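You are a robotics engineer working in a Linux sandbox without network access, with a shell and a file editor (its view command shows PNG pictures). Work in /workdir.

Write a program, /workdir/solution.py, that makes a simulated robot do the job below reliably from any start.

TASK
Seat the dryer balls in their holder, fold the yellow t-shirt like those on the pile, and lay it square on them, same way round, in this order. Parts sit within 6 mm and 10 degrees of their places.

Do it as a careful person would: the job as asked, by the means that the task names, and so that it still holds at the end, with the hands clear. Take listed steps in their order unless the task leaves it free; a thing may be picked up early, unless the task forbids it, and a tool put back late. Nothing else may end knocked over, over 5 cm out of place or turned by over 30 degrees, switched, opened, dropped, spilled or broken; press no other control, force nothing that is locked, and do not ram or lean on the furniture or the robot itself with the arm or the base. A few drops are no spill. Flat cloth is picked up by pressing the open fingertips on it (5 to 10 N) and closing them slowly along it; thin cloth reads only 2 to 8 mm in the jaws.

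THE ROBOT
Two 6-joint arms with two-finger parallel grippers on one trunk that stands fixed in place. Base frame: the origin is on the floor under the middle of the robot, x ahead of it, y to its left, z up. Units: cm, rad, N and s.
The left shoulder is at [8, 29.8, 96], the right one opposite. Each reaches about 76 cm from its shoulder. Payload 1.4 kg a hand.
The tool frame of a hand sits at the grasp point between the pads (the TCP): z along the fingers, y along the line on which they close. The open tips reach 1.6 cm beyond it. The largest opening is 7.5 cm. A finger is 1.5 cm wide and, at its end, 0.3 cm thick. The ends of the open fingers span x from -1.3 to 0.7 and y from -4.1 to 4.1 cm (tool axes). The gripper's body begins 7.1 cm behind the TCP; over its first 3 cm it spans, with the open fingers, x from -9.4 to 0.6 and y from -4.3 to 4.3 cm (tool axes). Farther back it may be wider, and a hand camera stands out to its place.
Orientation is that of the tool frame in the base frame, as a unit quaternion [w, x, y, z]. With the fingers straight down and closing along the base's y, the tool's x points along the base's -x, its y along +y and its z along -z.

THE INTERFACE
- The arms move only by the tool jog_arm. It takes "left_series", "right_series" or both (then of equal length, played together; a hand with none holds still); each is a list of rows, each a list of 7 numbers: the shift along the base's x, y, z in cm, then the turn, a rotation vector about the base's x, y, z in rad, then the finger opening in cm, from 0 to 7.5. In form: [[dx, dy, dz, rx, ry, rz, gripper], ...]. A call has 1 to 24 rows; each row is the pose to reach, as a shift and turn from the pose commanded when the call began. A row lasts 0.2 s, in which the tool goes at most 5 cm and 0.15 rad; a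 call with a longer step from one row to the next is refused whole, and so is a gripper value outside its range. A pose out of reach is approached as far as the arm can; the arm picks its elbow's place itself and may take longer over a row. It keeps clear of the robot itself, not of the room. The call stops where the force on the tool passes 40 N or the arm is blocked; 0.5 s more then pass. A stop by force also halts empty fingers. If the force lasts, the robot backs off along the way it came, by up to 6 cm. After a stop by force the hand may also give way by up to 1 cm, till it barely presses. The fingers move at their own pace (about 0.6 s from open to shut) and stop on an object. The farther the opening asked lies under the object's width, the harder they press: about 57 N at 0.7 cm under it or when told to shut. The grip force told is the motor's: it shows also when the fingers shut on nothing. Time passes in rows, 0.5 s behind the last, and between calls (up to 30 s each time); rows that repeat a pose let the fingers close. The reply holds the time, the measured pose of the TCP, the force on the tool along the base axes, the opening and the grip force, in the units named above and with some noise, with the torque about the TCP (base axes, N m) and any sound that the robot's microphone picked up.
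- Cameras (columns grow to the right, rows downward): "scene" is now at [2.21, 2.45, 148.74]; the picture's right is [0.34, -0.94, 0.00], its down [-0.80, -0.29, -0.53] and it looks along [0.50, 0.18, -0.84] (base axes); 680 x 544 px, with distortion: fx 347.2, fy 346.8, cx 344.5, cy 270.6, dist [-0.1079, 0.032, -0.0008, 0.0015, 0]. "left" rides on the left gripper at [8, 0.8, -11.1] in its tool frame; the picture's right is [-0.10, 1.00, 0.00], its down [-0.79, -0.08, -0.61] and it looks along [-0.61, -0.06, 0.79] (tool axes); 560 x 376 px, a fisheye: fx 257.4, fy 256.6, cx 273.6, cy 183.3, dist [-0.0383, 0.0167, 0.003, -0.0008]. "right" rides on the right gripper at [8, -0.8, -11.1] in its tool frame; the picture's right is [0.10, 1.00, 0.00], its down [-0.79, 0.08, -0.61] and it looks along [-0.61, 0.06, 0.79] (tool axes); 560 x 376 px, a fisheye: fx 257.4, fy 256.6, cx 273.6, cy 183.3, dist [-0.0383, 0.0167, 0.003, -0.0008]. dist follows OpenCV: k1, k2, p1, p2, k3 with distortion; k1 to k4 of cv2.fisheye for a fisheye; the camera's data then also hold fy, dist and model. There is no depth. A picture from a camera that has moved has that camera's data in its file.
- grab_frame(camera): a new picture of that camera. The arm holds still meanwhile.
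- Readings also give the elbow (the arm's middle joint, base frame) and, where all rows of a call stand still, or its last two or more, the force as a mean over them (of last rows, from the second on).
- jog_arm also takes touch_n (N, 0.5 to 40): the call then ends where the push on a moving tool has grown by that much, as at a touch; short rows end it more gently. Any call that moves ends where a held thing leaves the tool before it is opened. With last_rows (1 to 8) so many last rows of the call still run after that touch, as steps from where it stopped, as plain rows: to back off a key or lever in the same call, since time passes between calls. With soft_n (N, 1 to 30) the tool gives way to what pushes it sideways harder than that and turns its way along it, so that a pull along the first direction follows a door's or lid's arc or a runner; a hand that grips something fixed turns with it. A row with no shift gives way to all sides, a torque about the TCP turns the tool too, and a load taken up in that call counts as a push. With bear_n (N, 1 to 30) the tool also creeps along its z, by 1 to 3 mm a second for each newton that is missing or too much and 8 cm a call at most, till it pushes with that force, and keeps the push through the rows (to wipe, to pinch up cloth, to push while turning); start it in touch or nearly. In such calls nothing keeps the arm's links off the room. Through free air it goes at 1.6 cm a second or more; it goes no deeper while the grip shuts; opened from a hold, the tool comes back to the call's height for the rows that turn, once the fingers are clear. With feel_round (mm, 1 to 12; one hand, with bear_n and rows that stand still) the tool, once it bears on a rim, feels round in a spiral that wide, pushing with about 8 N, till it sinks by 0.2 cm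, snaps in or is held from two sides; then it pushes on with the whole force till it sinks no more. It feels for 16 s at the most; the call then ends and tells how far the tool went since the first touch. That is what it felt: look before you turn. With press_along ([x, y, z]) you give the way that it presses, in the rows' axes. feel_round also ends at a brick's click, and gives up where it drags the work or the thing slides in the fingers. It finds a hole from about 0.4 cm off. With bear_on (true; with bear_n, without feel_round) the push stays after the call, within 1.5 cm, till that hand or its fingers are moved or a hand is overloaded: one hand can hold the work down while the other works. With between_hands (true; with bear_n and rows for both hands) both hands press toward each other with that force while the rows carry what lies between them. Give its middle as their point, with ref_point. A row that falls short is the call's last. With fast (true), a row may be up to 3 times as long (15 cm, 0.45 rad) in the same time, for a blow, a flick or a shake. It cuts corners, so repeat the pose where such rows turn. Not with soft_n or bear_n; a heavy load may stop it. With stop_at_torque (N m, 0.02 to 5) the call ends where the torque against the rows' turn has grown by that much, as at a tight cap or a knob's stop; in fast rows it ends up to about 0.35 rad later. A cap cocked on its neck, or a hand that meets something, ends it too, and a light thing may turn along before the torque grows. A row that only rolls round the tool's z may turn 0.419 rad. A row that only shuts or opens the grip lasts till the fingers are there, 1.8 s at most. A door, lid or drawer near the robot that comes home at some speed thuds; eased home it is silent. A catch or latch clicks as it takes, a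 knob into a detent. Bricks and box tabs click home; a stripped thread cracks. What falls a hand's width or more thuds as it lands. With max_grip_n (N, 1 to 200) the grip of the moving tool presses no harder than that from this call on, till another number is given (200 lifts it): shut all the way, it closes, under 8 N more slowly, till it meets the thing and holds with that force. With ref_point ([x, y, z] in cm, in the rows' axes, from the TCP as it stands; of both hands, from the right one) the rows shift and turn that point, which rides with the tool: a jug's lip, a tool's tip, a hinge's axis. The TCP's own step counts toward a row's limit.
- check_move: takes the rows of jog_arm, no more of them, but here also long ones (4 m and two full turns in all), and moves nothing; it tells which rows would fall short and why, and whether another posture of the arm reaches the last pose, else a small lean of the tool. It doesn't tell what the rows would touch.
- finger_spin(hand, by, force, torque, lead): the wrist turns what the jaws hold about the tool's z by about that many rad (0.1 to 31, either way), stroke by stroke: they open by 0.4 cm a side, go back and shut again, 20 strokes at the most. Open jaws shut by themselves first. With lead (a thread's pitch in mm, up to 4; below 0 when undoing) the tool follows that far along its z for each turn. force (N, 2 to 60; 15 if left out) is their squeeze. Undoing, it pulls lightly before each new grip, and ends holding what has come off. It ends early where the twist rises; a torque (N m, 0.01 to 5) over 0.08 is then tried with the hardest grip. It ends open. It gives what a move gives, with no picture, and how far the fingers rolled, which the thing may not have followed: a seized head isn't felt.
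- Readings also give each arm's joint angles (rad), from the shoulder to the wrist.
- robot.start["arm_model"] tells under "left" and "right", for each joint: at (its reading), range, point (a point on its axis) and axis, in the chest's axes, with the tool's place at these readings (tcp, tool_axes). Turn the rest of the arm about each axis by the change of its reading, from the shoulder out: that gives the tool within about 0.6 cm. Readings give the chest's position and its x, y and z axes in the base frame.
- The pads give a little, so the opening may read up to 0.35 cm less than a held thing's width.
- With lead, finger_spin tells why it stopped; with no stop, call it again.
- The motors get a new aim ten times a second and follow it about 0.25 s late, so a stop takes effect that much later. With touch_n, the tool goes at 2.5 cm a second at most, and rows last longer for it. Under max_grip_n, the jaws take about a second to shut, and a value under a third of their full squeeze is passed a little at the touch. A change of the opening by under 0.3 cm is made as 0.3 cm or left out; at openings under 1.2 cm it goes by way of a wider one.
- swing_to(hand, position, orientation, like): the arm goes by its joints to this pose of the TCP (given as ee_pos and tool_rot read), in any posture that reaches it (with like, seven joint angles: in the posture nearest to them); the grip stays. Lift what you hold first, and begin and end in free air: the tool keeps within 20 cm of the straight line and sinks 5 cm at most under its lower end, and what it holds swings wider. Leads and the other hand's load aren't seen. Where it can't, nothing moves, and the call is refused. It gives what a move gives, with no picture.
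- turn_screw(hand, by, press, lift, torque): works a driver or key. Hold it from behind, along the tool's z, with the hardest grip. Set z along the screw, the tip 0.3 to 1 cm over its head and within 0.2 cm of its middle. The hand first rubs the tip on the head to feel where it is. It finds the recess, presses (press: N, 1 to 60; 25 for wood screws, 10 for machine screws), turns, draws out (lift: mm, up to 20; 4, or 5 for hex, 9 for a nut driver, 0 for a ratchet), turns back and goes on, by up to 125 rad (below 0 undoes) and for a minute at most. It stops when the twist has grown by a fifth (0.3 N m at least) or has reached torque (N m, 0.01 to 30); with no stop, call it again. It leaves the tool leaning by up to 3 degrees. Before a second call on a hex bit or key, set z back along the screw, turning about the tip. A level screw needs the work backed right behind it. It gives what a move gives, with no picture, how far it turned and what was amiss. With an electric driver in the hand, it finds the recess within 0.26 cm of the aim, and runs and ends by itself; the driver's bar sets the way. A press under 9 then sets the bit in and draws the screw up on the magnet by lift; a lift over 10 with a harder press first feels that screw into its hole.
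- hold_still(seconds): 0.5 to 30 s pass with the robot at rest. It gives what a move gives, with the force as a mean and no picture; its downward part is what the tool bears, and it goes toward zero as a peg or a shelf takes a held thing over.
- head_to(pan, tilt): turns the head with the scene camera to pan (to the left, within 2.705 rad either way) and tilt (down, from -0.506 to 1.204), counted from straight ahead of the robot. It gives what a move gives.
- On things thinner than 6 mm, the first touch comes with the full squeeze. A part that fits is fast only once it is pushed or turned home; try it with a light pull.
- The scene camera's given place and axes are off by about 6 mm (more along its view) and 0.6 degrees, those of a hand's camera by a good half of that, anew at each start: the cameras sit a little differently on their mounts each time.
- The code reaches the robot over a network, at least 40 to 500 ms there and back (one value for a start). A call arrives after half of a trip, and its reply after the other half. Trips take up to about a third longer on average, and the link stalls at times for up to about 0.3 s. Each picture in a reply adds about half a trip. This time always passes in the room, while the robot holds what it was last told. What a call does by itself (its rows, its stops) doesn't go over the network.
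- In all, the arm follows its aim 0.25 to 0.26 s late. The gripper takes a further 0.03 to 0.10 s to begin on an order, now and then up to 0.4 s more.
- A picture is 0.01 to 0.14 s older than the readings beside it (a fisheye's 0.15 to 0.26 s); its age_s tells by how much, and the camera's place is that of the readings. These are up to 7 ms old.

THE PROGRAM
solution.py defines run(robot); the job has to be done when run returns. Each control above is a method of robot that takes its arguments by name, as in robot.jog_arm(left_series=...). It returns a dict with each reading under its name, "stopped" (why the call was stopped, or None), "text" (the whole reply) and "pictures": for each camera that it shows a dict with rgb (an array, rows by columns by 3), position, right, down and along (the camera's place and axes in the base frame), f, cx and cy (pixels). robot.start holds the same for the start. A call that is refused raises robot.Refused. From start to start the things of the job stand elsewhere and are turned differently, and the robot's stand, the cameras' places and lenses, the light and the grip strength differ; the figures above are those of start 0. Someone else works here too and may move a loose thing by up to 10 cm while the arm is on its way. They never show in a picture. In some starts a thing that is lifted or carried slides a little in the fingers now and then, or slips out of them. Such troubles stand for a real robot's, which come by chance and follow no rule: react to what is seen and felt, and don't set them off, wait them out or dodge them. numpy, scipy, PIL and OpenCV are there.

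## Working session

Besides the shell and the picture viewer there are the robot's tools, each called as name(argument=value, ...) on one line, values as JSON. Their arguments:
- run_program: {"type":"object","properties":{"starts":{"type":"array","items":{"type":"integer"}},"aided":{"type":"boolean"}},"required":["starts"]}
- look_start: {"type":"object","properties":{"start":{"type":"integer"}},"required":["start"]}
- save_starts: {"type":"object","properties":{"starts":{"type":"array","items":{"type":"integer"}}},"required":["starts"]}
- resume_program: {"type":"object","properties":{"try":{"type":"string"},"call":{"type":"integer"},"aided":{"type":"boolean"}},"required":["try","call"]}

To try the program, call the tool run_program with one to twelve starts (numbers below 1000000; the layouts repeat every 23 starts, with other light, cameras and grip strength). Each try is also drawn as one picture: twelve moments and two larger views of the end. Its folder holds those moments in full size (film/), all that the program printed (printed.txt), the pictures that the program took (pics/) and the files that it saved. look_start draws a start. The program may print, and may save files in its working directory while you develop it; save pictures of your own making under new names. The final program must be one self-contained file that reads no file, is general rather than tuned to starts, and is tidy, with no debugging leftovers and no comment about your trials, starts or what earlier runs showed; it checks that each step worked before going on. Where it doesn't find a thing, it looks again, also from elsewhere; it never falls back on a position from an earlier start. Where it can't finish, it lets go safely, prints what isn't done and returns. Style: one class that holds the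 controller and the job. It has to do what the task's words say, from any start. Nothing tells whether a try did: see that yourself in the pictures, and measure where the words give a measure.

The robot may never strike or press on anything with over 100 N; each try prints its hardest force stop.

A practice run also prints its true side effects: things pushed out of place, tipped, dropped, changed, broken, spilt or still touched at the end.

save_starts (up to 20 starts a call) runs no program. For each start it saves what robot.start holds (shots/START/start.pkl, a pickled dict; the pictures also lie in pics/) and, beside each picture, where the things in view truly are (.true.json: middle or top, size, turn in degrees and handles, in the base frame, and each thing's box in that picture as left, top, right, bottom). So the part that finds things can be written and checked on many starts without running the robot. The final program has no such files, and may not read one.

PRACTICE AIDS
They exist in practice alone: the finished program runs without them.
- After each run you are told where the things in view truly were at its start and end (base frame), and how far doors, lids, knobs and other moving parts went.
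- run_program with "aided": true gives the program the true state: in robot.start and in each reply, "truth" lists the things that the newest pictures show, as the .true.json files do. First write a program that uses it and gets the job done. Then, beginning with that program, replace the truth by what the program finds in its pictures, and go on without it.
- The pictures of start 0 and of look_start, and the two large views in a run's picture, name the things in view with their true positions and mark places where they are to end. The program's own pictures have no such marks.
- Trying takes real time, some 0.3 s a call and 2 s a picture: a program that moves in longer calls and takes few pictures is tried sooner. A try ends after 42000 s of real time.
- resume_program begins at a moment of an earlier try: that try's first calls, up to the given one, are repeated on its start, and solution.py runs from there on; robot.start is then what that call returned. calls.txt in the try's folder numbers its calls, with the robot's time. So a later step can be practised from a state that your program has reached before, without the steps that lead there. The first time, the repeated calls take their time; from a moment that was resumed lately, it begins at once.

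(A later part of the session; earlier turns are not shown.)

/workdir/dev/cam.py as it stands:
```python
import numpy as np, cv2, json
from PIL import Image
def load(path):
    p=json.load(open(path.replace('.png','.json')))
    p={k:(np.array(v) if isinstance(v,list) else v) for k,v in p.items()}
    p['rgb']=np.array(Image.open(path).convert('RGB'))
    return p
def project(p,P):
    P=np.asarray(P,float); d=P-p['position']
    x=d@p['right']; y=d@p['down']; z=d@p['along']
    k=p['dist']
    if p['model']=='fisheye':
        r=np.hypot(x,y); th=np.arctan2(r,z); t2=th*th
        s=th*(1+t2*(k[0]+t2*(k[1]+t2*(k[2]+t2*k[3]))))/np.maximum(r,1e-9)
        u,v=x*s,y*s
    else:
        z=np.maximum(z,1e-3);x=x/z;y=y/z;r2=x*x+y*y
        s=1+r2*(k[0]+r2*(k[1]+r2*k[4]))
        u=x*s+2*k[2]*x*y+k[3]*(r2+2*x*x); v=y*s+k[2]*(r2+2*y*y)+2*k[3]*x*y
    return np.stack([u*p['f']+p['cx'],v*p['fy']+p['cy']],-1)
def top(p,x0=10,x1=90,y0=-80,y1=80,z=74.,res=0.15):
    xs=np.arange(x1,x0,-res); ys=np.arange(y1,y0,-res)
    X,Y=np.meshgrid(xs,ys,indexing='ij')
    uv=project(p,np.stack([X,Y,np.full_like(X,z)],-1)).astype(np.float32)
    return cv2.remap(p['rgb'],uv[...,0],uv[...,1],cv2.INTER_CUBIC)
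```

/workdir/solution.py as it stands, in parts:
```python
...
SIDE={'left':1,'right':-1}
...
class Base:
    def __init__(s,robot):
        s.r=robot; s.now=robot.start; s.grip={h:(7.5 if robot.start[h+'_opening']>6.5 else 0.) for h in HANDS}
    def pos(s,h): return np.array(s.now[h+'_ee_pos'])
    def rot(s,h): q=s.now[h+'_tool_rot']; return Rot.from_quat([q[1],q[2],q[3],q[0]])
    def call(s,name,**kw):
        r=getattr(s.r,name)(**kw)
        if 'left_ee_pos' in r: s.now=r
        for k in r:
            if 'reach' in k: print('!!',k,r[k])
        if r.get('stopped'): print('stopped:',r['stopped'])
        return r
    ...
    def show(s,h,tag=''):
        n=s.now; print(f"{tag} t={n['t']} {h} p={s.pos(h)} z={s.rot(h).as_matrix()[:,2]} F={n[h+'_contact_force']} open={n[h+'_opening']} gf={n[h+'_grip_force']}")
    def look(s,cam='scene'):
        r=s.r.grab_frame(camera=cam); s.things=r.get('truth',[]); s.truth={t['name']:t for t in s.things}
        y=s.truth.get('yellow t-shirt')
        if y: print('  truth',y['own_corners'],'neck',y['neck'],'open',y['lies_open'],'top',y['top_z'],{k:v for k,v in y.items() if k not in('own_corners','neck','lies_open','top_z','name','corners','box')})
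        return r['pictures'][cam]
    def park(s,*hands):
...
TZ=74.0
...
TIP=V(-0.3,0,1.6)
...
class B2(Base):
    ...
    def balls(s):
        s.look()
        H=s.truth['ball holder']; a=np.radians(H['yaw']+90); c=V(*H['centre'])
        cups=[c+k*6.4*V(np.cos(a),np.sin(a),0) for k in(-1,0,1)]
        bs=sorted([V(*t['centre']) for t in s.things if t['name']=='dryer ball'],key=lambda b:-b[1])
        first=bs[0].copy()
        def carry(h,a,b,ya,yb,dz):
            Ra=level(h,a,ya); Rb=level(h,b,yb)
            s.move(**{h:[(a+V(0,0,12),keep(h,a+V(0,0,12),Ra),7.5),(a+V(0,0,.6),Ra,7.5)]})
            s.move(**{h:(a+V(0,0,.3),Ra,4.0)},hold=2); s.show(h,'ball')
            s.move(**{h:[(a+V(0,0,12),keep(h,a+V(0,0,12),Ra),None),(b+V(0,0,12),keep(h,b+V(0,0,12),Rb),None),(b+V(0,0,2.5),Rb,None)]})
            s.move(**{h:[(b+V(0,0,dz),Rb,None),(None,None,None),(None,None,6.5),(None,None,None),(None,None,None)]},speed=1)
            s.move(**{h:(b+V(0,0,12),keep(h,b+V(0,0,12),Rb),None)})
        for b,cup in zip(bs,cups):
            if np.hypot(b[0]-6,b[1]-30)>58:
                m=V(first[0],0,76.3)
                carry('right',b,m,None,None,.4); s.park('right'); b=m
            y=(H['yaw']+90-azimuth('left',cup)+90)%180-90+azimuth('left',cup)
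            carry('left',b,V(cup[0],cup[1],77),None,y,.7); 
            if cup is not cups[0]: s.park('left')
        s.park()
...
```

```bash
cd /workdir; cat > dev/core.py <<'E'
import time, os, builtins, itertools
import numpy as np, cv2
from scipy.spatial.transform import Rotation as Rot
from scipy import ndimage
np.set_printoptions(precision=1,suppress=True,linewidth=160)
START=int(os.getcwd().split('start')[-1].split('_')[0]) if 'start' in os.getcwd() else -1
_log=open('log.txt','a') if START>=0 else None
def print(*a): builtins.print(*a,file=_log,flush=True)
DOWN=Rot.from_matrix(np.diag([-1.,1,-1]))
HANDS=('left','right'); SIDE={'left':1,'right':-1}; TZ=74.0
def V(*a): return np.array(a,float)
def unit(a): a=np.asarray(a,float); return a/max(np.linalg.norm(a),1e-9)
def at(p,z): return V(p[0],p[1],z)
def perp(u): return V(-u[1],u[0])
def ang(u): return np.degrees(np.arctan2(u[1],u[0]))
def dirn(a): return V(np.cos(np.radians(a)),np.sin(np.radians(a)))
UP=V(0,0,1); TIP=V(-0.3,0,1.6)
LIM=np.array([[-2.58,3.01],[-1.53,2.05],[0.035,3.05],[-1.535,1.535],[0.035,3.10],[-2.059,2.059]])
def ik(h,tip,R):
    """margin to the limits (negative: out of reach), elbow, wrist"""
    M=R.as_matrix(); s=SIDE[h]; S=V(6,30*s,96)
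    w=tip-M@(TIP+V(4.4,0,16.63))-S
    a=np.arctan2(w[1],w[0]); rad=V(np.cos(a),np.sin(a),0); n=V(-np.sin(a),np.cos(a),0)
    z=M[:,2]; phi=np.arctan2(-z[2],z@rad)
    if phi<-2.0: phi+=2*np.pi
    r=w@rad-2-7.4*np.cos(phi); hh=w[2]+7.4*np.sin(phi)
    d=np.hypot(r,hh); A,B=26.4,25.224
    if d>A+B-0.05: return -1,None
    el=np.arccos(np.clip((d*d-A*A-B*B)/(2*A*B),-1,1))
    q2=np.arctan2(r,hh)-np.arctan2(B*np.sin(el),A+B*np.cos(el))
    q3=el+0.2402
    q4=phi-(q2+q3-np.pi/2)
    l=rad*np.cos(phi)-UP*np.sin(phi); ax=np.cross(n,-l)
    q5=np.pi/2+s*np.arcsin(np.clip(z@n,-1,1))
    x=-M[:,0]; q6=np.arctan2(np.cross(ax,x)@z,ax@x)*-s
    q=V(-s*a,q2,q3,q4,q5,q6)
    m=min(np.min(q-LIM[:,0]),np.min(LIM[:,1]-q),(A+B-d)/10)
    elbow=S+rad*(2+A*np.sin(q2))+UP*A*np.cos(q2); wrist=S+rad*(2+r)+UP*hh
    pts=[elbow+(wrist-elbow)*k for k in (0.25,.5,.75,1)]+[S+w]+[tip+M@V(*k) for k in ((-4,0,-12),(5,0,-13),(-4,0,-17))]
    return m,np.array(pts)
def orient(yaw=0.,tilt=0.,az=None):
    az=np.radians(yaw if az is None else az)
    return Rot.from_rotvec(V(np.sin(az),-np.cos(az),0)*np.radians(tilt))*Rot.from_euler('z',yaw,degrees=True)*DOWN
def azimuth(h,p): return np.degrees(np.arctan2(p[1]-30*SIDE[h],p[0]-6))
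def keep(h,p,R,margin=0.07):
    az=np.radians(azimuth(h,p))
    for t in np.arange(0,110,3.):
        Q=Rot.from_rotvec(V(np.sin(az),-np.cos(az),0)*np.radians(t))*R
        if ik(h,p,Q)[0]>margin: return Q
def project(p,P):
    d=np.asarray(P,float)-p['position']
    x=d@p['right']; y=d@p['down']; z=d@p['along']; k=p['dist']
    if p['model']=='fisheye':
        r=np.hypot(x,y); th=np.arctan2(r,z); t2=th*th
        s=th*(1+t2*(k[0]+t2*(k[1]+t2*(k[2]+t2*k[3]))))/np.maximum(r,1e-9)
        u,v=x*s,y*s
    else:
        z=np.maximum(z,1e-3);x=x/z;y=y/z;r2=x*x+y*y
        s=1+r2*(k[0]+r2*(k[1]+r2*k[4]))
        u=x*s+2*k[2]*x*y+k[3]*(r2+2*x*x); v=y*s+k[2]*(r2+2*y*y)+2*k[3]*x*y
    return np.stack([u*p['f']+p['cx'],v*p['fy']+p['cy']],-1)
class Plan:
    """a picture redrawn as seen from above on the level z; index [i,j] lies at lo+res*(i,j)"""
    def __init__(s,pic,lo,hi,z,res):
        s.lo=V(*lo); s.res=res
        s.xy=np.stack(np.meshgrid(np.arange(lo[0],hi[0],res),np.arange(lo[1],hi[1],res),indexing='ij'),-1)
        uv=project(pic,np.dstack([s.xy,np.full(s.xy.shape[:2],z)])).astype(np.float32)
        s.rgb=cv2.remap(pic['rgb'],uv[...,0],uv[...,1],cv2.INTER_LINEAR)
        f=cv2.GaussianBlur(s.rgb.astype(np.float32),(0,0),0.8)+4
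        s.dark=f.max(2)<0.45*np.percentile(f.max(2),90)
        m=(f[...,2]/f[...,0]<0.52)&(f[...,1]/f[...,0]>0.6)&(f[...,0]>35)
        s.yellow=cv2.morphologyEx(m.astype(np.uint8),cv2.MORPH_OPEN,np.ones((3,3)))
        cs,_=cv2.findContours(s.yellow,cv2.RETR_EXTERNAL,cv2.CHAIN_APPROX_NONE)
        s.cs=cs
        if cs:
            c=max(cs,key=cv2.contourArea); s.mask=cv2.drawContours(s.yellow*0,[c],-1,1,-1)>0
            s.C=s.lo+c[:,0,::-1]*res; s.P=s.xy[s.mask]; s.area=s.mask.sum()*res*res
            s.sdf=(ndimage.distance_transform_edt(~s.mask)-ndimage.distance_transform_edt(s.mask))*res
    def sample(s,a,pts):
        pts=np.asarray(pts); ij=(pts[...,:2]-s.lo)/s.res
        return ndimage.map_coordinates(a.astype(np.float32),np.moveaxis(ij,-1,0),order=1,mode='nearest')
class Stop(Exception): pass
class Core:
    def __init__(s,robot):
        s.r=robot; s.now=robot.start; s.t0=time.time()
        s.grip={h:(robot.start[h+'_opening'] if robot.start[h+'_opening']>1.5 else 0.) for h in HANDS}
        s.grip={h:min(g,7.5) for h,g in s.grip.items()}
        s.aim={h:(s.tip(h),s.rot(h)) for h in HANDS}; s.bias={h:V(0,0,0) for h in HANDS}; s.view=None
    def rot(s,h): q=s.now[h+'_tool_rot']; return Rot.from_quat([q[1],q[2],q[3],q[0]])
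    def tip(s,h): return np.array(s.now[h+'_ee_pos'])+s.rot(h).apply(TIP)
    def series(s,h,poses,origin=None):
        p0,R0=origin or s.aim[h]
        return [[*map(float,p-R.apply(TIP)-p0+R0.apply(TIP)),*map(float,(R*R0.inv()).as_rotvec()),float(g)] for p,R,g in poses]
    def move(s,paths,speed=4.7,turn=0.14,free=True,**kw):
        """paths: hand -> way points (tip,R,opening[,speed]); None keeps the value"""
        cur={h:(*s.aim[h],s.grip[h]) for h in paths}; rows={h:[] for h in paths}
        for k in range(max(len(w) for w in paths.values())):
            nxt={}; n=1
            for h,w in paths.items():
                p,R,g,*v=w[min(k,len(w)-1)]
                nxt[h]=(cur[h][0] if p is None else p-s.bias[h],cur[h][1] if R is None else R,cur[h][2] if g is None else g)
                a=(nxt[h][1]*cur[h][1].inv()).magnitude()
                n=max(n,int(np.ceil(max(np.linalg.norm(nxt[h][0]-cur[h][0])/(v[0] if v else speed),a/turn)-1e-6)))
            for h in paths:
                w=(nxt[h][1]*cur[h][1].inv()).as_rotvec()
                rows[h]+=[(cur[h][0]+(nxt[h][0]-cur[h][0])*i/n,Rot.from_rotvec(w*i/n)*cur[h][1],nxt[h][2]) for i in range(1,n+1)]
            cur=nxt
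        for a in range(0,len(rows[h]),24):
            r=s.r.jog_arm(**{h+'_series':s.series(h,rows[h][a:a+24]) for h in paths},**kw); s.now=r
            for h in paths: *s.aim[h],s.grip[h]=rows[h][a:a+24][-1]
            if r['stopped']:
                print('stopped:',r['stopped'])
                for h in paths: s.aim[h]=(s.tip(h)-s.bias[h],s.rot(h))
                return False
        for h in paths:
            if free:
                s.bias[h]=s.tip(h)-s.aim[h][0]
                if (s.rot(h)*s.aim[h][1].inv()).magnitude()>0.1: print('rot off',h); s.aim[h]=(s.aim[h][0],s.rot(h))
        return True
    def clear(s,paths):
        r=s.r.check_move(**{h+'_series':s.series(h,[(p,R,4) for p,R in w]) for h,w in paths.items()})
        if 'short' in r['text']: print('   check:',r['text'][:110].replace('\n',' '))
        return 'short' not in r['text']
    def options(s,h,pts,yaw,span=40,spin=None,lean=0):
        """ways to hold the hand along pts (pts[1] is the pinch): cost, orientations, arm points"""
        out=[]
        for dy in np.arange(-span,span+1,15.):
            for t in (0,10,20,28,36,43):
                R=orient(yaw+dy,t)
                if ik(h,pts[1],R)[0]<0.09: continue
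                Rs=[keep(h,p,R if spin is None else Rot.from_euler('z',spin[k],degrees=True)*R) for k,p in enumerate(pts)]
                if any(Q is None for Q in Rs): continue
                out.append((abs(dy)+abs(t-lean)*0.7,Rs,np.array([ik(h,p,Q)[1] for p,Q in zip(pts,Rs)]),(round(yaw+dy),t)))
        return sorted(out,key=lambda o:o[0])
    def choose(s,tips,yaws,**kw):
        opts={h:s.options(h,tips[h],yaws[h],**kw) for h in tips}; ranked=[]
        for combo in itertools.product(*opts.values()):
            c=sum(o[0] for o in combo); gap=99
            if len(combo)==2:
                gap=np.linalg.norm(combo[0][2][:,:,None]-combo[1][2][:,None],axis=-1).min(); c+=max(0,17-gap)*15
            ranked.append((c,gap,combo))
        ranked.sort(key=lambda r:r[0]); worst=0
        for c,gap,combo in ranked:
            if gap<worst+0.7: continue
            if s.clear({h:list(zip(tips[h],o[1])) for h,o in zip(tips,combo)}):
                print('  style',[o[3] for o in combo],'gap',round(gap,1)); return {h:o[1] for h,o in zip(tips,combo)}
            print('   failed',[o[3] for o in combo],round(gap,1))
            if len(combo)==2: worst=gap
        raise Stop('no way to hold the hands')
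    def grab(s,cam):
        r=s.r.grab_frame(camera=cam)
        if cam=='scene': s.things=r.get('truth',[]); s.truth={t['name']:t for t in s.things}
        return r['pictures'][cam]
    def look(s,tag=''):
        s.pic=s.grab('scene'); s.view=Plan(s.pic,(10,-85),(90,50),74.4,0.2)
        y=s.truth.get('yellow t-shirt')
        if y: print('LOOK',tag,s.now['t'],round(time.time()-s.t0),'area',round(s.view.area),{k:v for k,v in y.items() if k not in('name','box','corners')})
        return s.view
    def park(s,*hands):
        paths={}
        for h in hands or HANDS:
            p=V(24,42*SIDE[h],100); a=at(s.tip(h),max(s.tip(h)[2],86))
            paths[h]=[(a,keep(h,a,s.aim[h][1]),None),(p,keep(h,p,orient(azimuth(h,p),6)),None)]
        s.move(paths)
    def offset(s,h,p):
        """where the hand's camera sees the cloth round p, less where the scene camera saw it"""
        w=Plan(s.grab(h),p[:2]-8,p[:2]+8,74.4,0.1)
        if not w.cs: return V(0,0)
        E=w.lo+np.concatenate(w.cs)[:,0,::-1]*w.res
        hidden=cv2.dilate((w.dark&(w.yellow==0)).astype(np.uint8),np.ones((7,7)))
        E=E[(w.sample(hidden,E)<0.5)&(np.linalg.norm(E-p[:2],axis=1)<6)]
        if len(E)<25: return V(0,0)
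        g=np.arange(-2.5,2.51,0.1); D=np.stack(np.meshgrid(g,g,indexing='ij'),-1).reshape(-1,2)
        cost=np.minimum(abs(s.view.sample(s.view.sdf,E[None,::2]-D[:,None])+0.1),0.8).mean(1)+0.03*(D**2).sum(1)
        print('  offset',h,D[cost.argmin()],'n',len(E),'cost',round(cost.min(),2))
        return D[cost.argmin()]
    def pinch(s,pts,R,over,w=3.5,press=0.6,refine=True,z=TZ):
        s.move({h:[(over[h][0],over[h][1],w),(at(pts[h],z+2.2),R[h],w,3.5)] for h in pts})
        off={h:(s.offset(h,pts[h]) if refine else V(0,0)) for h in pts}
        gs=[g for g in (w-0.8,w-1.6,w-2.4) if g>1.2]+[0,0,0]
        s.move({h:[(at(pts[h][:2]+off[h],z+0.8),None,w,1.5),(at(pts[h][:2]+off[h],z-press+0.3),None,w,0.7)]+[(at(pts[h][:2]+off[h],z-press-0.2*(i%2)),None,g) for i,g in enumerate(gs)] for h in pts},free=False)
        for h in pts: print('  closed',h,s.now['t'],s.tip(h),'want',pts[h][:2]+off[h],s.now[h+'_contact_force'],s.now[h+'_opening'])
        return off
    def carry(s,routes,yaws,w=3.5,speed=4.0,snap=None,refine=True,fade=False,release=3.5,away=None,**kw):
        """routes: hand -> points of the tips; the first is where the cloth is pinched"""
        tips={h:[r[0]+UP*8]+list(r)+[r[-1]+UP*7] for h,r in routes.items()}
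        if kw.get('spin') is not None: kw['spin']=[0]+list(kw['spin'])+[kw['spin'][-1]]
        Rs=s.choose(tips,yaws,**kw)
        off=s.pinch({h:t[1] for h,t in tips.items()},{h:R[1] for h,R in Rs.items()},{h:(tips[h][0],Rs[h][0]) for h in tips},w=w,refine=refine)
        N=len(tips[h:=list(tips)[0]])
        way={h:[(tips[h][k]+at(off[h],0),Rs[h][k],None,speed if k<N-2 else speed*0.7) for k in range(2,N-1)] for h in tips}
        cuts=[0]+list(snap or [])+[N]
        for a,b in zip(cuts,cuts[1:]):
            seg={h:way[h][a:b] for h in tips}
            if b==N:
                for h in tips:
                    e=way[h][-1][0]; d=V(0,0,0) if away is None else at(away[h],0)
                    seg[h]+=[(e+UP*0.2*k,None,release if k>1 else None) for k in (1,2,3,4)]+[(e+UP*7+d,Rs[h][-1],None,3.5)]
            s.move(seg,free=b==N)
            if b<N:
                print('  held',[(s.tip(h),s.now[h+'_opening'],s.now[h+'_contact_force']) for h in tips]); s.grab('scene')
        s.park(*tips)
    def balls(s):
        s.look()
        H=s.truth['ball holder']; a=np.radians(H['yaw']+90); c=V(*H['centre'])
        cups=[c+k*6.4*V(np.cos(a),np.sin(a),0) for k in(-1,0,1)]
        bs=sorted([V(*t['centre']) for t in s.things if t['name']=='dryer ball'],key=lambda b:-b[1])
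        first=bs[0].copy()
        def carry(h,a,b,yb):
            Ra=s.options(h,[a,at(a,75.2)],azimuth(h,a),span=0)[0][1][1]; Rb=s.options(h,[b,at(b,75.8)],yb,span=45)[0][1][1]
            a=a+Ra.apply(TIP); b=b+Rb.apply(TIP)
            s.move({h:[(a+UP*10,keep(h,a+UP*10,Ra),7.5),(a+UP*3,Ra,7.5)]})
            s.move({h:[(a+UP*.5,Ra,7.5,1.5),(a+UP*.3,Ra,4.),(a+UP*.5,Ra,4.),(a+UP*.3,Ra,4.),(a+UP*10,keep(h,a+UP*10,Ra),None),(b+UP*10,keep(h,b+UP*10,Rb),None),(b+UP*3,Rb,None)]})
            s.move({h:[(b+UP*.4,Rb,None,1.2),(b+UP*.2,None,None),(b+UP*.4,None,6.5),(b+UP*.2,None,6.5),(b+UP*.4,None,6.5),(b+UP*10,keep(h,b+UP*10,Rb),None)]})
        for b,cup in zip(bs,cups):
            if np.hypot(b[0]-6,b[1]-30)>58:
                s.park('left'); m=V(first[0]+2,0,76.3)
                carry('right',b,m,azimuth('right',m)); s.park('right'); s.look()
                b=min([V(*t['centre']) for t in s.things if t['name']=='dryer ball'],key=lambda b:b[1])
            y=(H['yaw']+90-azimuth('left',cup)+90)%180-90+azimuth('left',cup)
            carry('left',b,at(cup,77),y)
        s.park()
    def own(s): y=s.truth['yellow t-shirt']; return np.array(y['own_corners'])[:,:2],V(*y['neck'][:2])
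    def frame(s,prior=0):
        """middle of the hem, axis, width, length"""
        P=s.view.P; best=None
        for a in np.arange(prior-40,prior+40.1,1):
            u=dirn(a); A=P@u; B=P@perp(u); a0=np.percentile(A,0.3); low=A<a0+14
            b0,b1=np.percentile(B[low],[0.5,99.5]); fill=low.sum()/(b1-b0)
            if best is None or fill>best[0]: best=(fill,u,a0,b0,b1,np.percentile(A,99.8))
        fill,u,a0,b0,b1,a1=best
        print('  frame',u*a0+perp(u)*(b0+b1)/2,round(ang(u)),'W',round(b1-b0,1),'L',round(a1-a0,1),'fill',round(fill*0.04/14,2))
        return u*a0+perp(u)*(b0+b1)/2,u,b1-b0,a1-a0
    def inward(s,p,d):
        """the point d inside the outline nearest to p"""
        Q=s.view.xy[s.view.sdf<-d]; return Q[np.linalg.norm(Q-p,axis=1).argmin()]
    def lay(s,a,b,yc,prof,slack=0.5,yaws=(-60,60),mid=None,**kw):
        half=np.linalg.norm(a-b)/2-slack; routes={}
        for h,p in zip(HANDS,(a,b)):
            routes[h]=[at(p,TZ),at(p,84)]+[V(x,yc+SIDE[h]*(half-(0.7 if k==len(prof)-1 else 0)),z) for k,(x,z) in enumerate(prof)]
        s.carry(routes,dict(zip(HANDS,yaws)),span=60,**kw)
E
cat > dev/e8.py <<'E'
def run(robot):
    b=Core(robot); b.park(); robot.head_to(pan=0.0,tilt=0.95); b.balls(); b.look('balls')
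    var=START//23%6
    YC=-6; XH=30
    oc,n=b.own(); c=V(*b.truth['yellow t-shirt']['centre'][:2]); far=V(*b.truth['yellow t-shirt']['corners'][3][:2])
    nk=n+unit(c-n)*2.0; sl=far+unit(c-far)*2.0
    b.lay(nk,sl,YC-2,[(30,112),(25,106),(39,86),(57,75.5)],slack=np.linalg.norm(nk-sl)/2-9.5,yaws=(-60,30),w=4,refine=False,speed=4.7); b.look('s1')
    def shoulders(d):
        oc,n=b.own(); C=b.view.C; u=unit(n-oc[:2].mean(0)); pts=[]
        ring=C[abs(np.linalg.norm(C-n,axis=1)-d)<0.4]
        for sg in (1,-1):
            q=ring[((ring-n)@(perp(u)*sg+0.4*u)).argmax()]; pts.append(b.inward(q,1.0))
        print('  shoulders',pts,n)
        b.lay(*pts,YC,[(33,113),(27,108),(43,87),(XH+32,75.3)],slack=np.linalg.norm(pts[0]-pts[1])/2-d+1.3,yaws=(-45,45),snap=[2]); b.look('shoulders')
    def sleeves():
        oc,n=b.own(); o=[b.inward(p,1.0) for p in sorted(oc[2:],key=lambda p:-p[1])]
        b.lay(*o,YC,[(32,107),(25,102),(37,85),(52,75.3)],slack=np.linalg.norm(o[0]-o[1])/2-19,yaws=(-45,45)); b.look('sleeves')
    def hem(prior):
        o,u,W,L=b.frame(prior); C=b.view.C; C=C[(C-o)@u<9]
        pts=[b.inward(C[(C@(-u+sg*perp(u))).argmax()],1.1) for sg in (1,-1)]
        print('  hem',pts)
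        b.lay(*pts,YC,[(XH+22,113),(XH+33,113),(XH+31,106),(XH+14,85),(XH+1,75.3)],slack=0.6,yaws=(-75,75),snap=[3]); b.look('hem')
    if var==0: hem(25)
    if var==1: shoulders(10.5)
    if var==2: sleeves(); hem(0)
    if var==3: shoulders(10.5); hem(0)
    if var==4: shoulders(11.5); shoulders(10.5)
    if var==5: shoulders(12.5)
    F=8.6
    def arc(W,a,e,sg,a1=None):
        r=e-F; a1=a if a1 is None else a1
        return [W(a,sg*e)]+[W(a+(a1-a)*t/180,sg*(F+r*np.cos(np.radians(t))),74.6+r*0.8*np.sin(np.radians(t))) for t in (45,90,135)]+[W(a1,sg*(F-r+0.8),75.3)]
    o,u,Wd,L=b.frame(); v=perp(u); yaw=ang(u)
    W=lambda a,bb,z=74: at(o+u*a+v*bb,z)
    for h,g in (HANDS,HANDS[::-1]):
        sg=SIDE[h]; C=np.c_[(b.view.C-o)@u,(b.view.C-o)@v*sg]
        up=C[C[:,0]>14]; q=up[up[:,1]>up[:,1].max()-1.0].mean(0); q=b.inward(W(q[0],sg*q[1])[:2],0.8); q=V((q-o)@u,(q-o)@v*sg)
        e=np.median(C[(abs(C[:,0]-2.5)<1)&(C[:,1]>5),1])-0.7
        print('  side',h,q,e)
        sleeve=arc(W,q[0],q[1],sg); corner=arc(W,2.0,e,sg)
        if var in (3,5):
            b.carry({h:sleeve},{h:yaw},speed=3.2,span=30); b.look('sleeve')
            C=np.c_[(b.view.C-o)@u,(b.view.C-o)@v*sg]; e=np.median(C[(abs(C[:,0]-2.5)<1)&(C[:,1]>5),1])-0.7
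            b.carry({h:arc(W,2.0,e,sg)},{h:yaw},speed=3,span=30); b.look('corner')
        else:
            try: b.carry({k:(sleeve if k==h else corner) for k in HANDS},{k:yaw for k in HANDS},speed=3.2,span=45)
            except Stop:
                b.carry({h:sleeve},{h:yaw},speed=3.2,span=30); b.carry({h:corner},{h:yaw},speed=3,span=30)
            b.look('side')
    o,u,Wd,L=b.frame(); v=perp(u); yaw=ang(u)
    e=min(Wd/2-1.6,8); end=L-2.3; f=(end+0.8)/2; r=f-0.8
    prof=[(0.8,74)]+[(f-r*np.cos(t),74.5+r*.8*np.sin(t)) for t in np.radians([30,60,90,120,150])]+[(end,76)]
    b.carry({h:[W(a,SIDE[h]*e,z) for a,z in prof] for h in HANDS},{'left':yaw-90,'right':yaw+90},span=30,lean=20,speed=3.5); b.look('half')
    o,u,Wd,L=b.frame(); v=perp(u); yaw=ang(u)
    T=b.truth.get('folded red t-shirt') or {'centre':[38,-48.9,77],'yaw':-97}
    c=V(*T['centre'][:2]); d=dirn(T['yaw']+90); turn=ang(d)-yaw-180
    H=L-0.5
    route=[W(0.8,0),W(6,0,86),W(14,0,74+H+4),at((W(14,0)[:2]+c+d*9)/2,78+H+3),at(c+d*10,78.3+H+1),at(c+d*8,78.3+H-3),at(c-d*2,78.3+6),at(c-d*(L/2-0.8),79.5)]
    b.carry({'right':route},{'right':yaw+90},spin=[0,0,0,turn/2,turn,turn,turn,turn],span=15,speed=3,snap=[2,4],w=4)
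    robot.head_to(pan=-0.6,tilt=0.95)
    p=at(c-d*3,97); b.move({'right':[(p,keep('right',p,orient(ang(d),25)),7.5)]}); b.grab('right')
    p=V(16,-14,100); b.move({'right':[(p,keep('right',p,orient(40)),7.5)]}); b.look('end')
E
cat > dev/mock.py <<'E'
"""kinematic stand-in to catch errors before a slow run"""
import pickle,json,numpy as np,sys,os,glob
sys.path.insert(0,'/workdir/dev')
from cam import load
from scipy.spatial.transform import Rotation as Rot
class Refused(Exception): pass
class Mock:
    Refused=Refused
    def __init__(s,st,g,pics):
        s.start=pickle.load(open(f'/workdir/shots/{st%23}/start.pkl','rb')); s.n=dict(s.start); s.g=g; s.pics=pics
        th={}
        for c in ['scene','left','right']:
            for t in json.load(open(f'/workdir/shots/{st%23}/pics/000_{c}.true.json'))['things']: th[(t['name'],tuple(t['centre']))]=t
        s.truth=list(th.values()); s.k=0
    def check_move(s,**kw): return {'text':'every row is in reach'}
    def jog_arm(s,**kw):
        n=dict(s.n)
        for h in('left','right'):
            rows=kw.get(h+'_series')
            if not rows: continue
            assert len(rows)<=24
            p=np.array(n[h+'_ee_pos']);q=n[h+'_tool_rot'];R=Rot.from_quat([*q[1:],q[0]]); pr=np.zeros(7); f=3 if kw.get('fast') else 1
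            bad=[]
            for r in np.array(rows):
                assert np.linalg.norm(r[:3]-pr[:3])<=5*f and (Rot.from_rotvec(r[3:6])*Rot.from_rotvec(pr[3:6]).inv()).magnitude()<=.15*f and 0<=r[6]<=7.5,(r,pr)
                pr=r; Q=Rot.from_rotvec(r[3:6])*R; m=s.g['ik'](h,p+r[:3]+Q.apply(s.g['TIP']),Q)
                if m[0]<0: bad.append((np.round(p+r[:3]),round(m[0],2)))
            if bad: print('UNREACH',h,len(bad),min(bad,key=lambda b:b[1]))
            q=(Rot.from_rotvec(pr[3:6])*R).as_quat(); n[h+'_ee_pos']=list(p+pr[:3]); n[h+'_tool_rot']=[q[3],*q[:3]]; n[h+'_opening']=max(pr[6],.3); N=len(rows)
        n['t']=round(n['t']+N*.2+.7,1); n['stopped']=None; s.n=n; return n
    def head_to(s,**kw): return s.n
    def hold_still(s,**kw): return s.n
    def grab_frame(s,camera):
        P=dict(s.start['pictures']); T=s.truth
        if s.n['t']>70:
            P['scene']=load(s.pics)
            T=[dict(t,own_corners=[[35.3,-30.3,74.8],[23.1,-12.1,74.3],[36.0,12.9,74.9],[53.3,-19.2,74.1]],neck=[56.5,3.2,75.8]) if 'yellow' in t['name'] else t for t in T]
        return {'pictures':P,'truth':T}
if __name__=='__main__':
    for st in map(int,sys.argv[2:]):
        g={}; exec(open('/workdir/solution.py').read(),g); g['START']=st
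        if not os.environ.get('V'): g['print']=lambda *a: None
        print('==',st); m=Mock(st,g,sys.argv[1]); g['run'](m); print(m.n['t'])
E
cat dev/core.py dev/e8.py > solution.py; time V=1 python3 dev/mock.py runs/008_start80/pics/061_scene.png 57 | cut -c1-170;  python3 dev/mock.py runs/008_start80/pics/061_scene.png 11 34 80 103 126
```

```text
== 57
LOOK  2.5 0 area 232 {'centre': [41.0, -22.5, 76.4], 'top_z': 81.0, 'own_corners': [[39.3, -20.3, 74.2], [35.1, -15.7, 74.3], [37.2, -14.9, 74.4], [46.5, -27.1, 74.1]], '
LOOK  36.6 0 area 232 {'centre': [41.0, -22.5, 76.4], 'top_z': 81.0, 'own_corners': [[39.3, -20.3, 74.2], [35.1, -15.7, 74.3], [37.2, -14.9, 74.4], [46.5, -27.1, 74.1]], 
LOOK balls 51.8 0 area 232 {'centre': [41.0, -22.5, 76.4], 'top_z': 81.0, 'own_corners': [[39.3, -20.3, 74.2], [35.1, -15.7, 74.3], [37.2, -14.9, 74.4], [46.5, -27.1, 74.
  style [(-60, 20), (30, 0)] gap 17.3
  closed left 58.0 [ 41.7 -12.5  73.2] want [ 41.7 -12.5] [0.5, 0.5, -0.8] 0.3
  closed right 58.0 [ 50.7 -28.4  73.2] want [ 50.7 -28.4] [-0.4, -0.6, -0.2] 0.3
LOOK s1 69.1 1 area 232 {'centre': [41.0, -22.5, 76.4], 'top_z': 81.0, 'own_corners': [[39.3, -20.3, 74.2], [35.1, -15.7, 74.3], [37.2, -14.9, 74.4], [46.5, -27.1, 74.1]]
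  style [(-45, 36), (45, 0)] gap 18.2
  offset left [-1.9 -1.6] n 113 cost 0.31
  offset right [0.8 1.7] n 134 cost 0.6
  closed left 75.5 [ 35.9 -17.2  73.4] want [ 35.9 -17.2] [0.5, 0.5, -0.8] 0.3
  closed right 75.5 [ 48.  -24.5  73.4] want [ 48.  -24.5] [-0.4, -0.6, -0.2] 0.3
LOOK sleeves 87.0 1 area 813 {'centre': [41.0, -22.5, 76.4], 'top_z': 81.0, 'own_corners': [[35.3, -30.3, 74.8], [23.1, -12.1, 74.3], [36.0, 12.9, 74.9], [53.3, -19.2, 74
  frame [ 34.6 -12.9] 0 W 27.8 L 26.8 fill 1.01
  hem [array([36.4, -1.4]), array([ 35.8, -25.6])]
  style [(-75, 0), (75, 20)] gap 18.1
  offset right [-2.5 -0.9] n 112 cost 0.65
  closed left 93.6 [36.4 -1.4 73.4] want [36.4 -1.4] [0.5, 0.5, -0.8] 0.3
  closed right 93.6 [ 33.3 -26.5  73.4] want [ 33.3 -26.5] [-0.4, -0.6, -0.2] 0.3
  held [(array([ 63. ,   5.5, 113. ]), 0.3, [0.5, 0.5, -0.8]), (array([ 60.5, -18.4, 113. ]), 0.3, [-0.4, -0.6, -0.2])]
LOOK hem 105.9 1 area 813 {'centre': [41.0, -22.5, 76.4], 'top_z': 81.0, 'own_corners': [[35.3, -30.3, 74.8], [23.1, -12.1, 74.3], [36.0, 12.9, 74.9], [53.3, -19.2, 74.1]
  frame [ 34.6 -12.9] 0 W 27.8 L 26.8 fill 1.01
  side left [21.6 23.3] 11.999999999998987
  style [(0, 20), (0, 43)] gap 11.4
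  closed left 111.5 [56.2 10.4 73.4] want [56.2 10.4] [0.5, 0.5, -0.8] 0.3
  closed right 111.5 [36.6 -0.9 73.4] want [36.6 -0.9] [-0.4, -0.6, -0.2] 0.3
LOOK side 120.5 2 area 813 {'centre': [41.0, -22.5, 76.4], 'top_z': 81.0, 'own_corners': [[35.3, -30.3, 74.8], [23.1, -12.1, 74.3], [36.0, 12.9, 74.9], [53.3, -19.2, 74.1
  side right [24.8 15.5] 13.400000000001025
  style [(-30, 43), (0, 28)] gap 15.6
  offset left [0. 0.] n 54 cost 0.8
  closed left 127.1 [ 36.6 -26.3  73.4] want [ 36.6 -26.3] [0.5, 0.5, -0.8] 0.3
  closed right 127.1 [ 59.4 -28.4  73.4] want [ 59.4 -28.4] [-0.4, -0.6, -0.2] 0.3
LOOK side 134.3 2 area 813 {'centre': [41.0, -22.5, 76.4], 'top_z': 81.0, 'own_corners': [[35.3, -30.3, 74.8], [23.1, -12.1, 74.3], [36.0, 12.9, 74.9], [53.3, -19.2, 74.1
  frame [ 34.6 -12.9] 0 W 27.8 L 26.8 fill 1.01
  style [(-90, 20), (90, 20)] gap 16.7
  offset right [-2.5 -0.6] n 126 cost 0.7
  closed left 141.1 [35.4 -4.9 73.4] want [35.4 -4.9] [0.5, 0.5, -0.8] 0.3
  closed right 141.1 [ 32.9 -21.5  73.4] want [ 32.9 -21.5] [-0.4, -0.6, -0.2] 0.3
LOOK half 149.7 2 area 813 {'centre': [41.0, -22.5, 76.4], 'top_z': 81.0, 'own_corners': [[35.3, -30.3, 74.8], [23.1, -12.1, 74.3], [36.0, 12.9, 74.9], [53.3, -19.2, 74.1
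  frame [ 34.6 -12.9] 0 W 27.8 L 26.8 fill 1.01
  style [(90, 0)] gap 99
  offset right [-0.2  0. ] n 92 cost 0.74
  closed right 156.5 [ 35.2 -12.9  73.2] want [ 35.2 -12.9] [-0.4, -0.6, -0.2] 0.3
  held [(array([ 48.4, -12.9, 104.3]), 0.3, [-0.4, -0.6, -0.2])]
  held [(array([ 47.7, -50.1, 105.6]), 0.3, [-0.4, -0.6, -0.2])]
LOOK end 176.7 2 area 813 {'centre': [41.0, -22.5, 76.4], 'top_z': 81.0, 'own_corners': [[35.3, -30.3, 74.8], [23.1, -12.1, 74.3], [36.0, 12.9, 74.9], [53.3, -19.2, 74.1]
176.7
== 11
159.4
== 34
158.0
== 80
197.1
== 103
176.3
== 126
178.4
real	0m2.672s
user	0m2.648s
sys	0m0.153s
```

```bash
cd /workdir; sed -i 's/        return D\[cost.argmin()\]$/        return D[cost.argmin()] if cost.min()<0.5 else V(0,0)/' dev/core.py; cat dev/core.py dev/e8.py > solution.py; python3 - <<'E'
import sys,glob,os; sys.path.insert(0,'dev')
from cam import load
g={}; exec(open('dev/core.py').read(),g); g['print']=print
import numpy as np
for run in ['008_start57','008_start34','008_start11','008_start80']:
    fs=sorted(glob.glob(f'runs/{run}/pics/*.png'))[3:]; sc=None
    for f in fs:
        p=load(f)
        if 'scene' in f: sc=p; continue
        c=g['Core'].__new__(g['Core']); c.view=g['Plan'](sc,(10,-85),(90,50),74.4,0.2); c.grab=lambda h:p
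        # tip from camera
        Z=-0.61*p['down']+0.79*p['along']; X=-0.79*p['down']-0.61*p['along']
        tip=p['position']+Z*12.7-X*8.3
        print(run,f[-13:],tip,end=''); c.offset('x',tip)
E
```

```text
008_start57 /047_left.png [37.  12.5 77.1]  offset x [-0.8  0. ] n 130 cost 0.13
008_start57 048_right.png [ 53.5 -18.8  76.9]  offset x [-1.5  0.9] n 72 cost 0.28
008_start57 /060_left.png [53.3 11.6 76.4]  offset x [-0.7  0.1] n 112 cost 0.12
008_start57 /070_left.png [33.9 -3.1 76.8]  offset x [-1.  0.] n 132 cost 0.12
008_start57 078_right.png [ 60.1 -28.   76.9]  offset x [-1.1  0.7] n 40 cost 0.37
008_start57 /088_left.png [29.4 -9.5 82.6]  offset x [-1.1 -0.4] n 63 cost 0.14
008_start57 089_right.png [ 35.6 -26.4  83.3]  offset x [-0.8  0.1] n 73 cost 0.11
008_start34 /048_left.png [37.2  6.2 77. ]  offset x [-0.1 -1.4] n 118 cost 0.2
008_start34 049_right.png [ 53.1 -18.2  76.9]  offset x [ 0.1 -0.4] n 51 cost 0.19
008_start34 /062_left.png [49.  17.6 77. ]  offset x [ 0.3 -0.9] n 28 cost 0.1
008_start34 072_right.png [ 44.1 -22.1  76.7]  offset x [ 0.2 -0.3] n 63 cost 0.1
008_start34 080_right.png [ 63.  -17.6  76.6]008_start34 /089_left.png [30.3 -2.2 83.9]  offset x [ 0.1 -1.4] n 102 cost 0.15
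008_start34 090_right.png [ 38.9 -22.5  83.8]  offset x [ 0.4 -0.4] n 59 cost 0.12
008_start11 /048_left.png [36.6  5.8 77.2]  offset x [-1.6 -0.8] n 89 cost 0.28
008_start11 049_right.png [ 52.5 -18.6  76.6]  offset x [-0.8 -0.2] n 60 cost 0.26
008_start11 /061_left.png [53.6  8.1 76.7]  offset x [-1.7 -0.4] n 97 cost 0.23
008_start11 071_right.png [ 58.1 -29.1  76.8]  offset x [-0.9 -0.7] n 122 cost 0.28
008_start11 /081_left.png [30.6 -3.5 83.2]  offset x [-1.4 -0.5] n 80 cost 0.18
008_start11 082_right.png [ 34.2 -24.8  83.5]  offset x [-0.8 -0.8] n 75 cost 0.27
008_start80 /050_left.png [37.1  7.  77.1]  offset x [-1.9 -1.1] n 102 cost 0.26
008_start80 051_right.png [ 52.8 -17.9  76.3]  offset x [0.  0.8] n 42 cost 0.08
008_start80 /063_left.png [55.7  9.9 77. ]  offset x [-1.4 -0.7] n 106 cost 0.27
008_start80 073_right.png [ 59.7 -28.3  76.6]  offset x [-1.2  0.6] n 55 cost 0.18
008_start80 /083_left.png [58.2 -0.4 76.8]008_start80 084_right.png [ 64.7 -15.2  81.4]
```

run_program(starts=[11,34,57,80,103,126], aided=true)

```text
start 11: the program crashed; ended at 130 s after 70 calls; force stops 0; side effects: none; picture: runs/013_start11/film.png
truly, at the start (base frame, cm): ball holder middle [46.2, 25.7, 75.0], turned 48.0 degrees; dryer ball middle [30.3, 7.5, 76.3], turned 116.0 degrees; dryer ball middle [29.5, -3.2, 76.3], turned -178.0 degrees; dryer ball middle [25.2, -26.8, 76.3], turned 162.0 degrees; yellow t-shirt middle [41.0, -22.5, 76.4], its own corners (two of the hem, then the upper outer ends) [[39.3, -20.3, 74.2], [35.1, -15.7, 74.3], [37.2, -14.9, 74.4], [46.5, -27.1, 74.1]], the middle of its top edge [41.8, -10.5, 74.2], 26% lying open; folded red t-shirt middle [38.0, -48.9, 77.0], turned -97.0 degrees; folded teal t-shirt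 middle [38.4, -49.6, 75.0], turned -100.0 degrees
truly, at the end (base frame, cm): ball holder middle [46.1, 25.6, 75.0], turned 48.0 degrees; dryer ball middle [51.2, 21.2, 76.9], turned 117.0 degrees; dryer ball middle [46.3, 25.7, 76.9], turned -165.0 degrees; yellow t-shirt middle [46.8, -6.0, 75.0], its own corners (two of the hem, then the upper outer ends) [[28.1, -13.9, 74.8], [29.0, -0.8, 75.3], [51.2, 3.0, 74.1], [56.9, -3.7, 75.2]], the middle of its top edge [64.2, -5.8, 74.8], 51% lying open; folded red t-shirt middle [38.0, -48.9, 77.0], turned -97.0 degrees; folded teal t-shirt middle [38.4, -49.6, 75.0], turned -100.0 degrees
Traceback (most recent call last):
  File "solution.py", line 294, in run
    b.carry({h:[W(a,SIDE[h]*e,z) for a,z in prof] for h in HANDS},{'left':yaw-90,'right':yaw+90},span=30,lean=20,speed=3.5); b.look('half')
    ~~~~~~~^^^^^^^^^^^^^^^^^^^^^^^^^^^^^^^^^^^^^^^^^^^^^^^^^^^^^^^^^^^^^^^^^^^^^^^^^^^^^^^^^^^^^^^^^^^^^^^^^^^^^^^^^^^^^^^^
  File "solution.py", line 188, in carry
    Rs=s.choose(tips,yaws,**kw)
  File "solution.py", line 149, in choose
    raise Stop('no way to hold the hands')
<run_path>.Stop: no way to hold the hands

start 34: the program ran to its end; ended at 186 s after 86 calls; force stops 2, the hardest at 62 N; side effects: none; picture: runs/013_start34/film.png
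truly, at the start (base frame, cm): ball holder middle [46.2, 25.7, 75.0], turned 48.0 degrees; dryer ball middle [30.3, 7.5, 76.3], turned 116.0 degrees; dryer ball middle [29.5, -3.2, 76.3], turned -178.0 degrees; dryer ball middle [25.2, -26.8, 76.3], turned 162.0 degrees; yellow t-shirt middle [41.0, -22.5, 76.4], its own corners (two of the hem, then the upper outer ends) [[39.3, -20.3, 74.2], [35.1, -15.7, 74.3], [37.2, -14.9, 74.4], [46.5, -27.1, 74.1]], the middle of its top edge [41.8, -10.5, 74.2], 26% lying open; folded red t-shirt middle [38.0, -48.9, 77.0], turned -97.0 degrees; folded teal t-shirt middle [38.4, -49.6, 75.0], turned -100.0 degrees
truly, at the end (base frame, cm): ball holder middle [37.0, 4.5, 75.0], turned 41.0 degrees; dryer ball middle [43.4, 11.7, 76.3], turned 106.0 degrees; dryer ball middle [42.6, -11.8, 76.4], turned 39.0 degrees; dryer ball middle [41.5, 29.4, 76.4], turned 137.0 degrees; yellow t-shirt middle [41.8, -48.9, 78.8], its own corners (two of the hem, then the upper outer ends) [[23.3, -43.7, 75.2], [37.4, -54.4, 79.0], [55.1, -54.3, 74.1], [52.3, -52.6, 78.5]], the middle of its top edge [44.4, -42.8, 78.3], 30% lying open

start 57: the program crashed; ended at 133 s after 73 calls; force stops 0; side effects: none; picture: runs/013_start57/film.png
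truly, at the start (base frame, cm): ball holder middle [46.2, 25.7, 75.0], turned 48.0 degrees; dryer ball middle [30.3, 7.5, 76.3], turned 116.0 degrees; dryer ball middle [29.5, -3.2, 76.3], turned -178.0 degrees; dryer ball middle [25.2, -26.8, 76.3], turned 162.0 degrees; yellow t-shirt middle [41.0, -22.5, 76.4], its own corners (two of the hem, then the upper outer ends) [[39.3, -20.3, 74.2], [35.1, -15.7, 74.3], [37.2, -14.9, 74.4], [46.5, -27.1, 74.1]], the middle of its top edge [41.8, -10.5, 74.2], 26% lying open; folded red t-shirt middle [38.0, -48.9, 77.0], turned -97.0 degrees; folded teal t-shirt middle [38.4, -49.6, 75.0], turned -100.0 degrees
truly, at the end (base frame, cm): ball holder middle [45.9, 25.4, 75.0], turned 46.0 degrees; dryer ball middle [50.8, 21.3, 76.9], turned 117.0 degrees; dryer ball middle [46.3, 25.6, 76.9], turned -165.0 degrees; yellow t-shirt middle [47.5, -5.8, 75.2], its own corners (two of the hem, then the upper outer ends) [[29.2, -14.6, 75.1], [29.8, -3.1, 74.6], [56.2, 2.1, 75.7], [57.5, -4.6, 76.8]], the middle of its top edge [58.9, -4.5, 74.1], 37% lying open; folded red t-shirt middle [38.0, -48.9, 77.0], turned -97.0 degrees; folded teal t-shirt middle [38.4, -49.6, 75.0], turned -100.0 degrees
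Traceback (most recent call last):
  File "solution.py", line 294, in run
    b.carry({h:[W(a,SIDE[h]*e,z) for a,z in prof] for h in HANDS},{'left':yaw-90,'right':yaw+90},span=30,lean=20,speed=3.5); b.look('half')
    ~~~~~~~^^^^^^^^^^^^^^^^^^^^^^^^^^^^^^^^^^^^^^^^^^^^^^^^^^^^^^^^^^^^^^^^^^^^^^^^^^^^^^^^^^^^^^^^^^^^^^^^^^^^^^^^^^^^^^^^
  File "solution.py", line 188, in carry
    Rs=s.choose(tips,yaws,**kw)
  File "solution.py", line 149, in choose
    raise Stop('no way to hold the hands')
<run_path>.Stop: no way to hold the hands

start 80: the program ran to its end; ended at 236 s after 98 calls; force stops 0; side effects: none; picture: runs/013_start80/film.png
truly, at the start (base frame, cm): ball holder middle [46.2, 25.7, 75.0], turned 48.0 degrees; dryer ball middle [30.3, 7.5, 76.3], turned 116.0 degrees; dryer ball middle [29.5, -3.2, 76.3], turned -178.0 degrees; dryer ball middle [25.2, -26.8, 76.3], turned 162.0 degrees; yellow t-shirt middle [41.0, -22.5, 76.4], its own corners (two of the hem, then the upper outer ends) [[39.3, -20.3, 74.2], [35.1, -15.7, 74.3], [37.2, -14.9, 74.4], [46.5, -27.1, 74.1]], the middle of its top edge [41.8, -10.5, 74.2], 26% lying open; folded red t-shirt middle [38.0, -48.9, 77.0], turned -97.0 degrees; folded teal t-shirt middle [38.4, -49.6, 75.0], turned -100.0 degrees
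truly, at the end (base frame, cm): ball holder middle [46.2, 25.7, 75.0], turned 48.0 degrees; dryer ball middle [51.2, 21.4, 76.9], turned 116.0 degrees; dryer ball middle [46.4, 25.4, 76.9], turned -165.0 degrees; dryer ball middle [41.4, 29.8, 76.9], turned -152.0 degrees; yellow t-shirt middle [40.2, -45.7, 78.7], its own corners (two of the hem, then the upper outer ends) [[41.6, -37.0, 75.1], [30.7, -49.1, 78.2], [32.2, -48.3, 79.0], [44.3, -39.3, 74.1]], the middle of its top edge [45.4, -55.7, 78.2], 35% lying open

start 103: the program ran to its end; ended at 187 s after 95 calls; force stops 0; side effects: none; picture: runs/013_start103/film.png
truly, at the start (base frame, cm): ball holder middle [46.2, 25.7, 75.0], turned 48.0 degrees; dryer ball middle [30.3, 7.5, 76.3], turned 116.0 degrees; dryer ball middle [29.5, -3.2, 76.3], turned -178.0 degrees; dryer ball middle [25.2, -26.8, 76.3], turned 162.0 degrees; yellow t-shirt middle [41.0, -22.5, 76.4], its own corners (two of the hem, then the upper outer ends) [[39.3, -20.3, 74.2], [35.1, -15.7, 74.3], [37.2, -14.9, 74.4], [46.5, -27.1, 74.1]], the middle of its top edge [41.8, -10.5, 74.2], 26% lying open; folded red t-shirt middle [38.0, -48.9, 77.0], turned -97.0 degrees; folded teal t-shirt middle [38.4, -49.6, 75.0], turned -100.0 degrees
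truly, at the end (base frame, cm): ball holder middle [46.0, 25.5, 75.0], turned 46.0 degrees; dryer ball middle [51.0, 21.3, 76.9], turned 115.0 degrees; dryer ball middle [46.5, 25.7, 76.9], turned -167.0 degrees; dryer ball middle [41.5, 30.0, 76.9], turned -152.0 degrees; yellow t-shirt middle [42.1, -47.8, 79.2], its own corners (two of the hem, then the upper outer ends) [[43.2, -40.8, 79.4], [45.9, -52.9, 78.2], [55.5, -53.1, 74.1], [50.3, -46.1, 79.8]], the middle of its top edge [49.4, -47.2, 76.4], 31% lying open

start 126: the program ran to its end; ended at 223 s after 104 calls; force stops 0; side effects: none; picture: runs/013_start126/film.png
truly, at the start (base frame, cm): ball holder middle [46.2, 25.7, 75.0], turned 48.0 degrees; dryer ball middle [30.3, 7.5, 76.3], turned 116.0 degrees; dryer ball middle [29.5, -3.2, 76.3], turned -178.0 degrees; dryer ball middle [25.2, -26.8, 76.3], turned 162.0 degrees; yellow t-shirt middle [41.0, -22.5, 76.4], its own corners (two of the hem, then the upper outer ends) [[39.3, -20.3, 74.2], [35.1, -15.7, 74.3], [37.2, -14.9, 74.4], [46.5, -27.1, 74.1]], the middle of its top edge [41.8, -10.5, 74.2], 26% lying open; folded red t-shirt middle [38.0, -48.9, 77.0], turned -97.0 degrees; folded teal t-shirt middle [38.4, -49.6, 75.0], turned -100.0 degrees
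truly, at the end (base frame, cm): ball holder middle [46.2, 25.7, 75.0], turned 48.0 degrees; dryer ball middle [50.7, 21.1, 76.9], turned 118.0 degrees; dryer ball middle [46.2, 25.4, 76.9], turned -165.0 degrees; dryer ball middle [41.5, 29.9, 76.9], turned -153.0 degrees; yellow t-shirt middle [45.2, -45.7, 78.2], its own corners (two of the hem, then the upper outer ends) [[39.3, -39.0, 78.2], [24.6, -44.0, 75.7], [49.6, -46.8, 78.3], [53.8, -43.2, 76.6]], the middle of its top edge [57.9, -45.6, 77.1], 33% lying open
```

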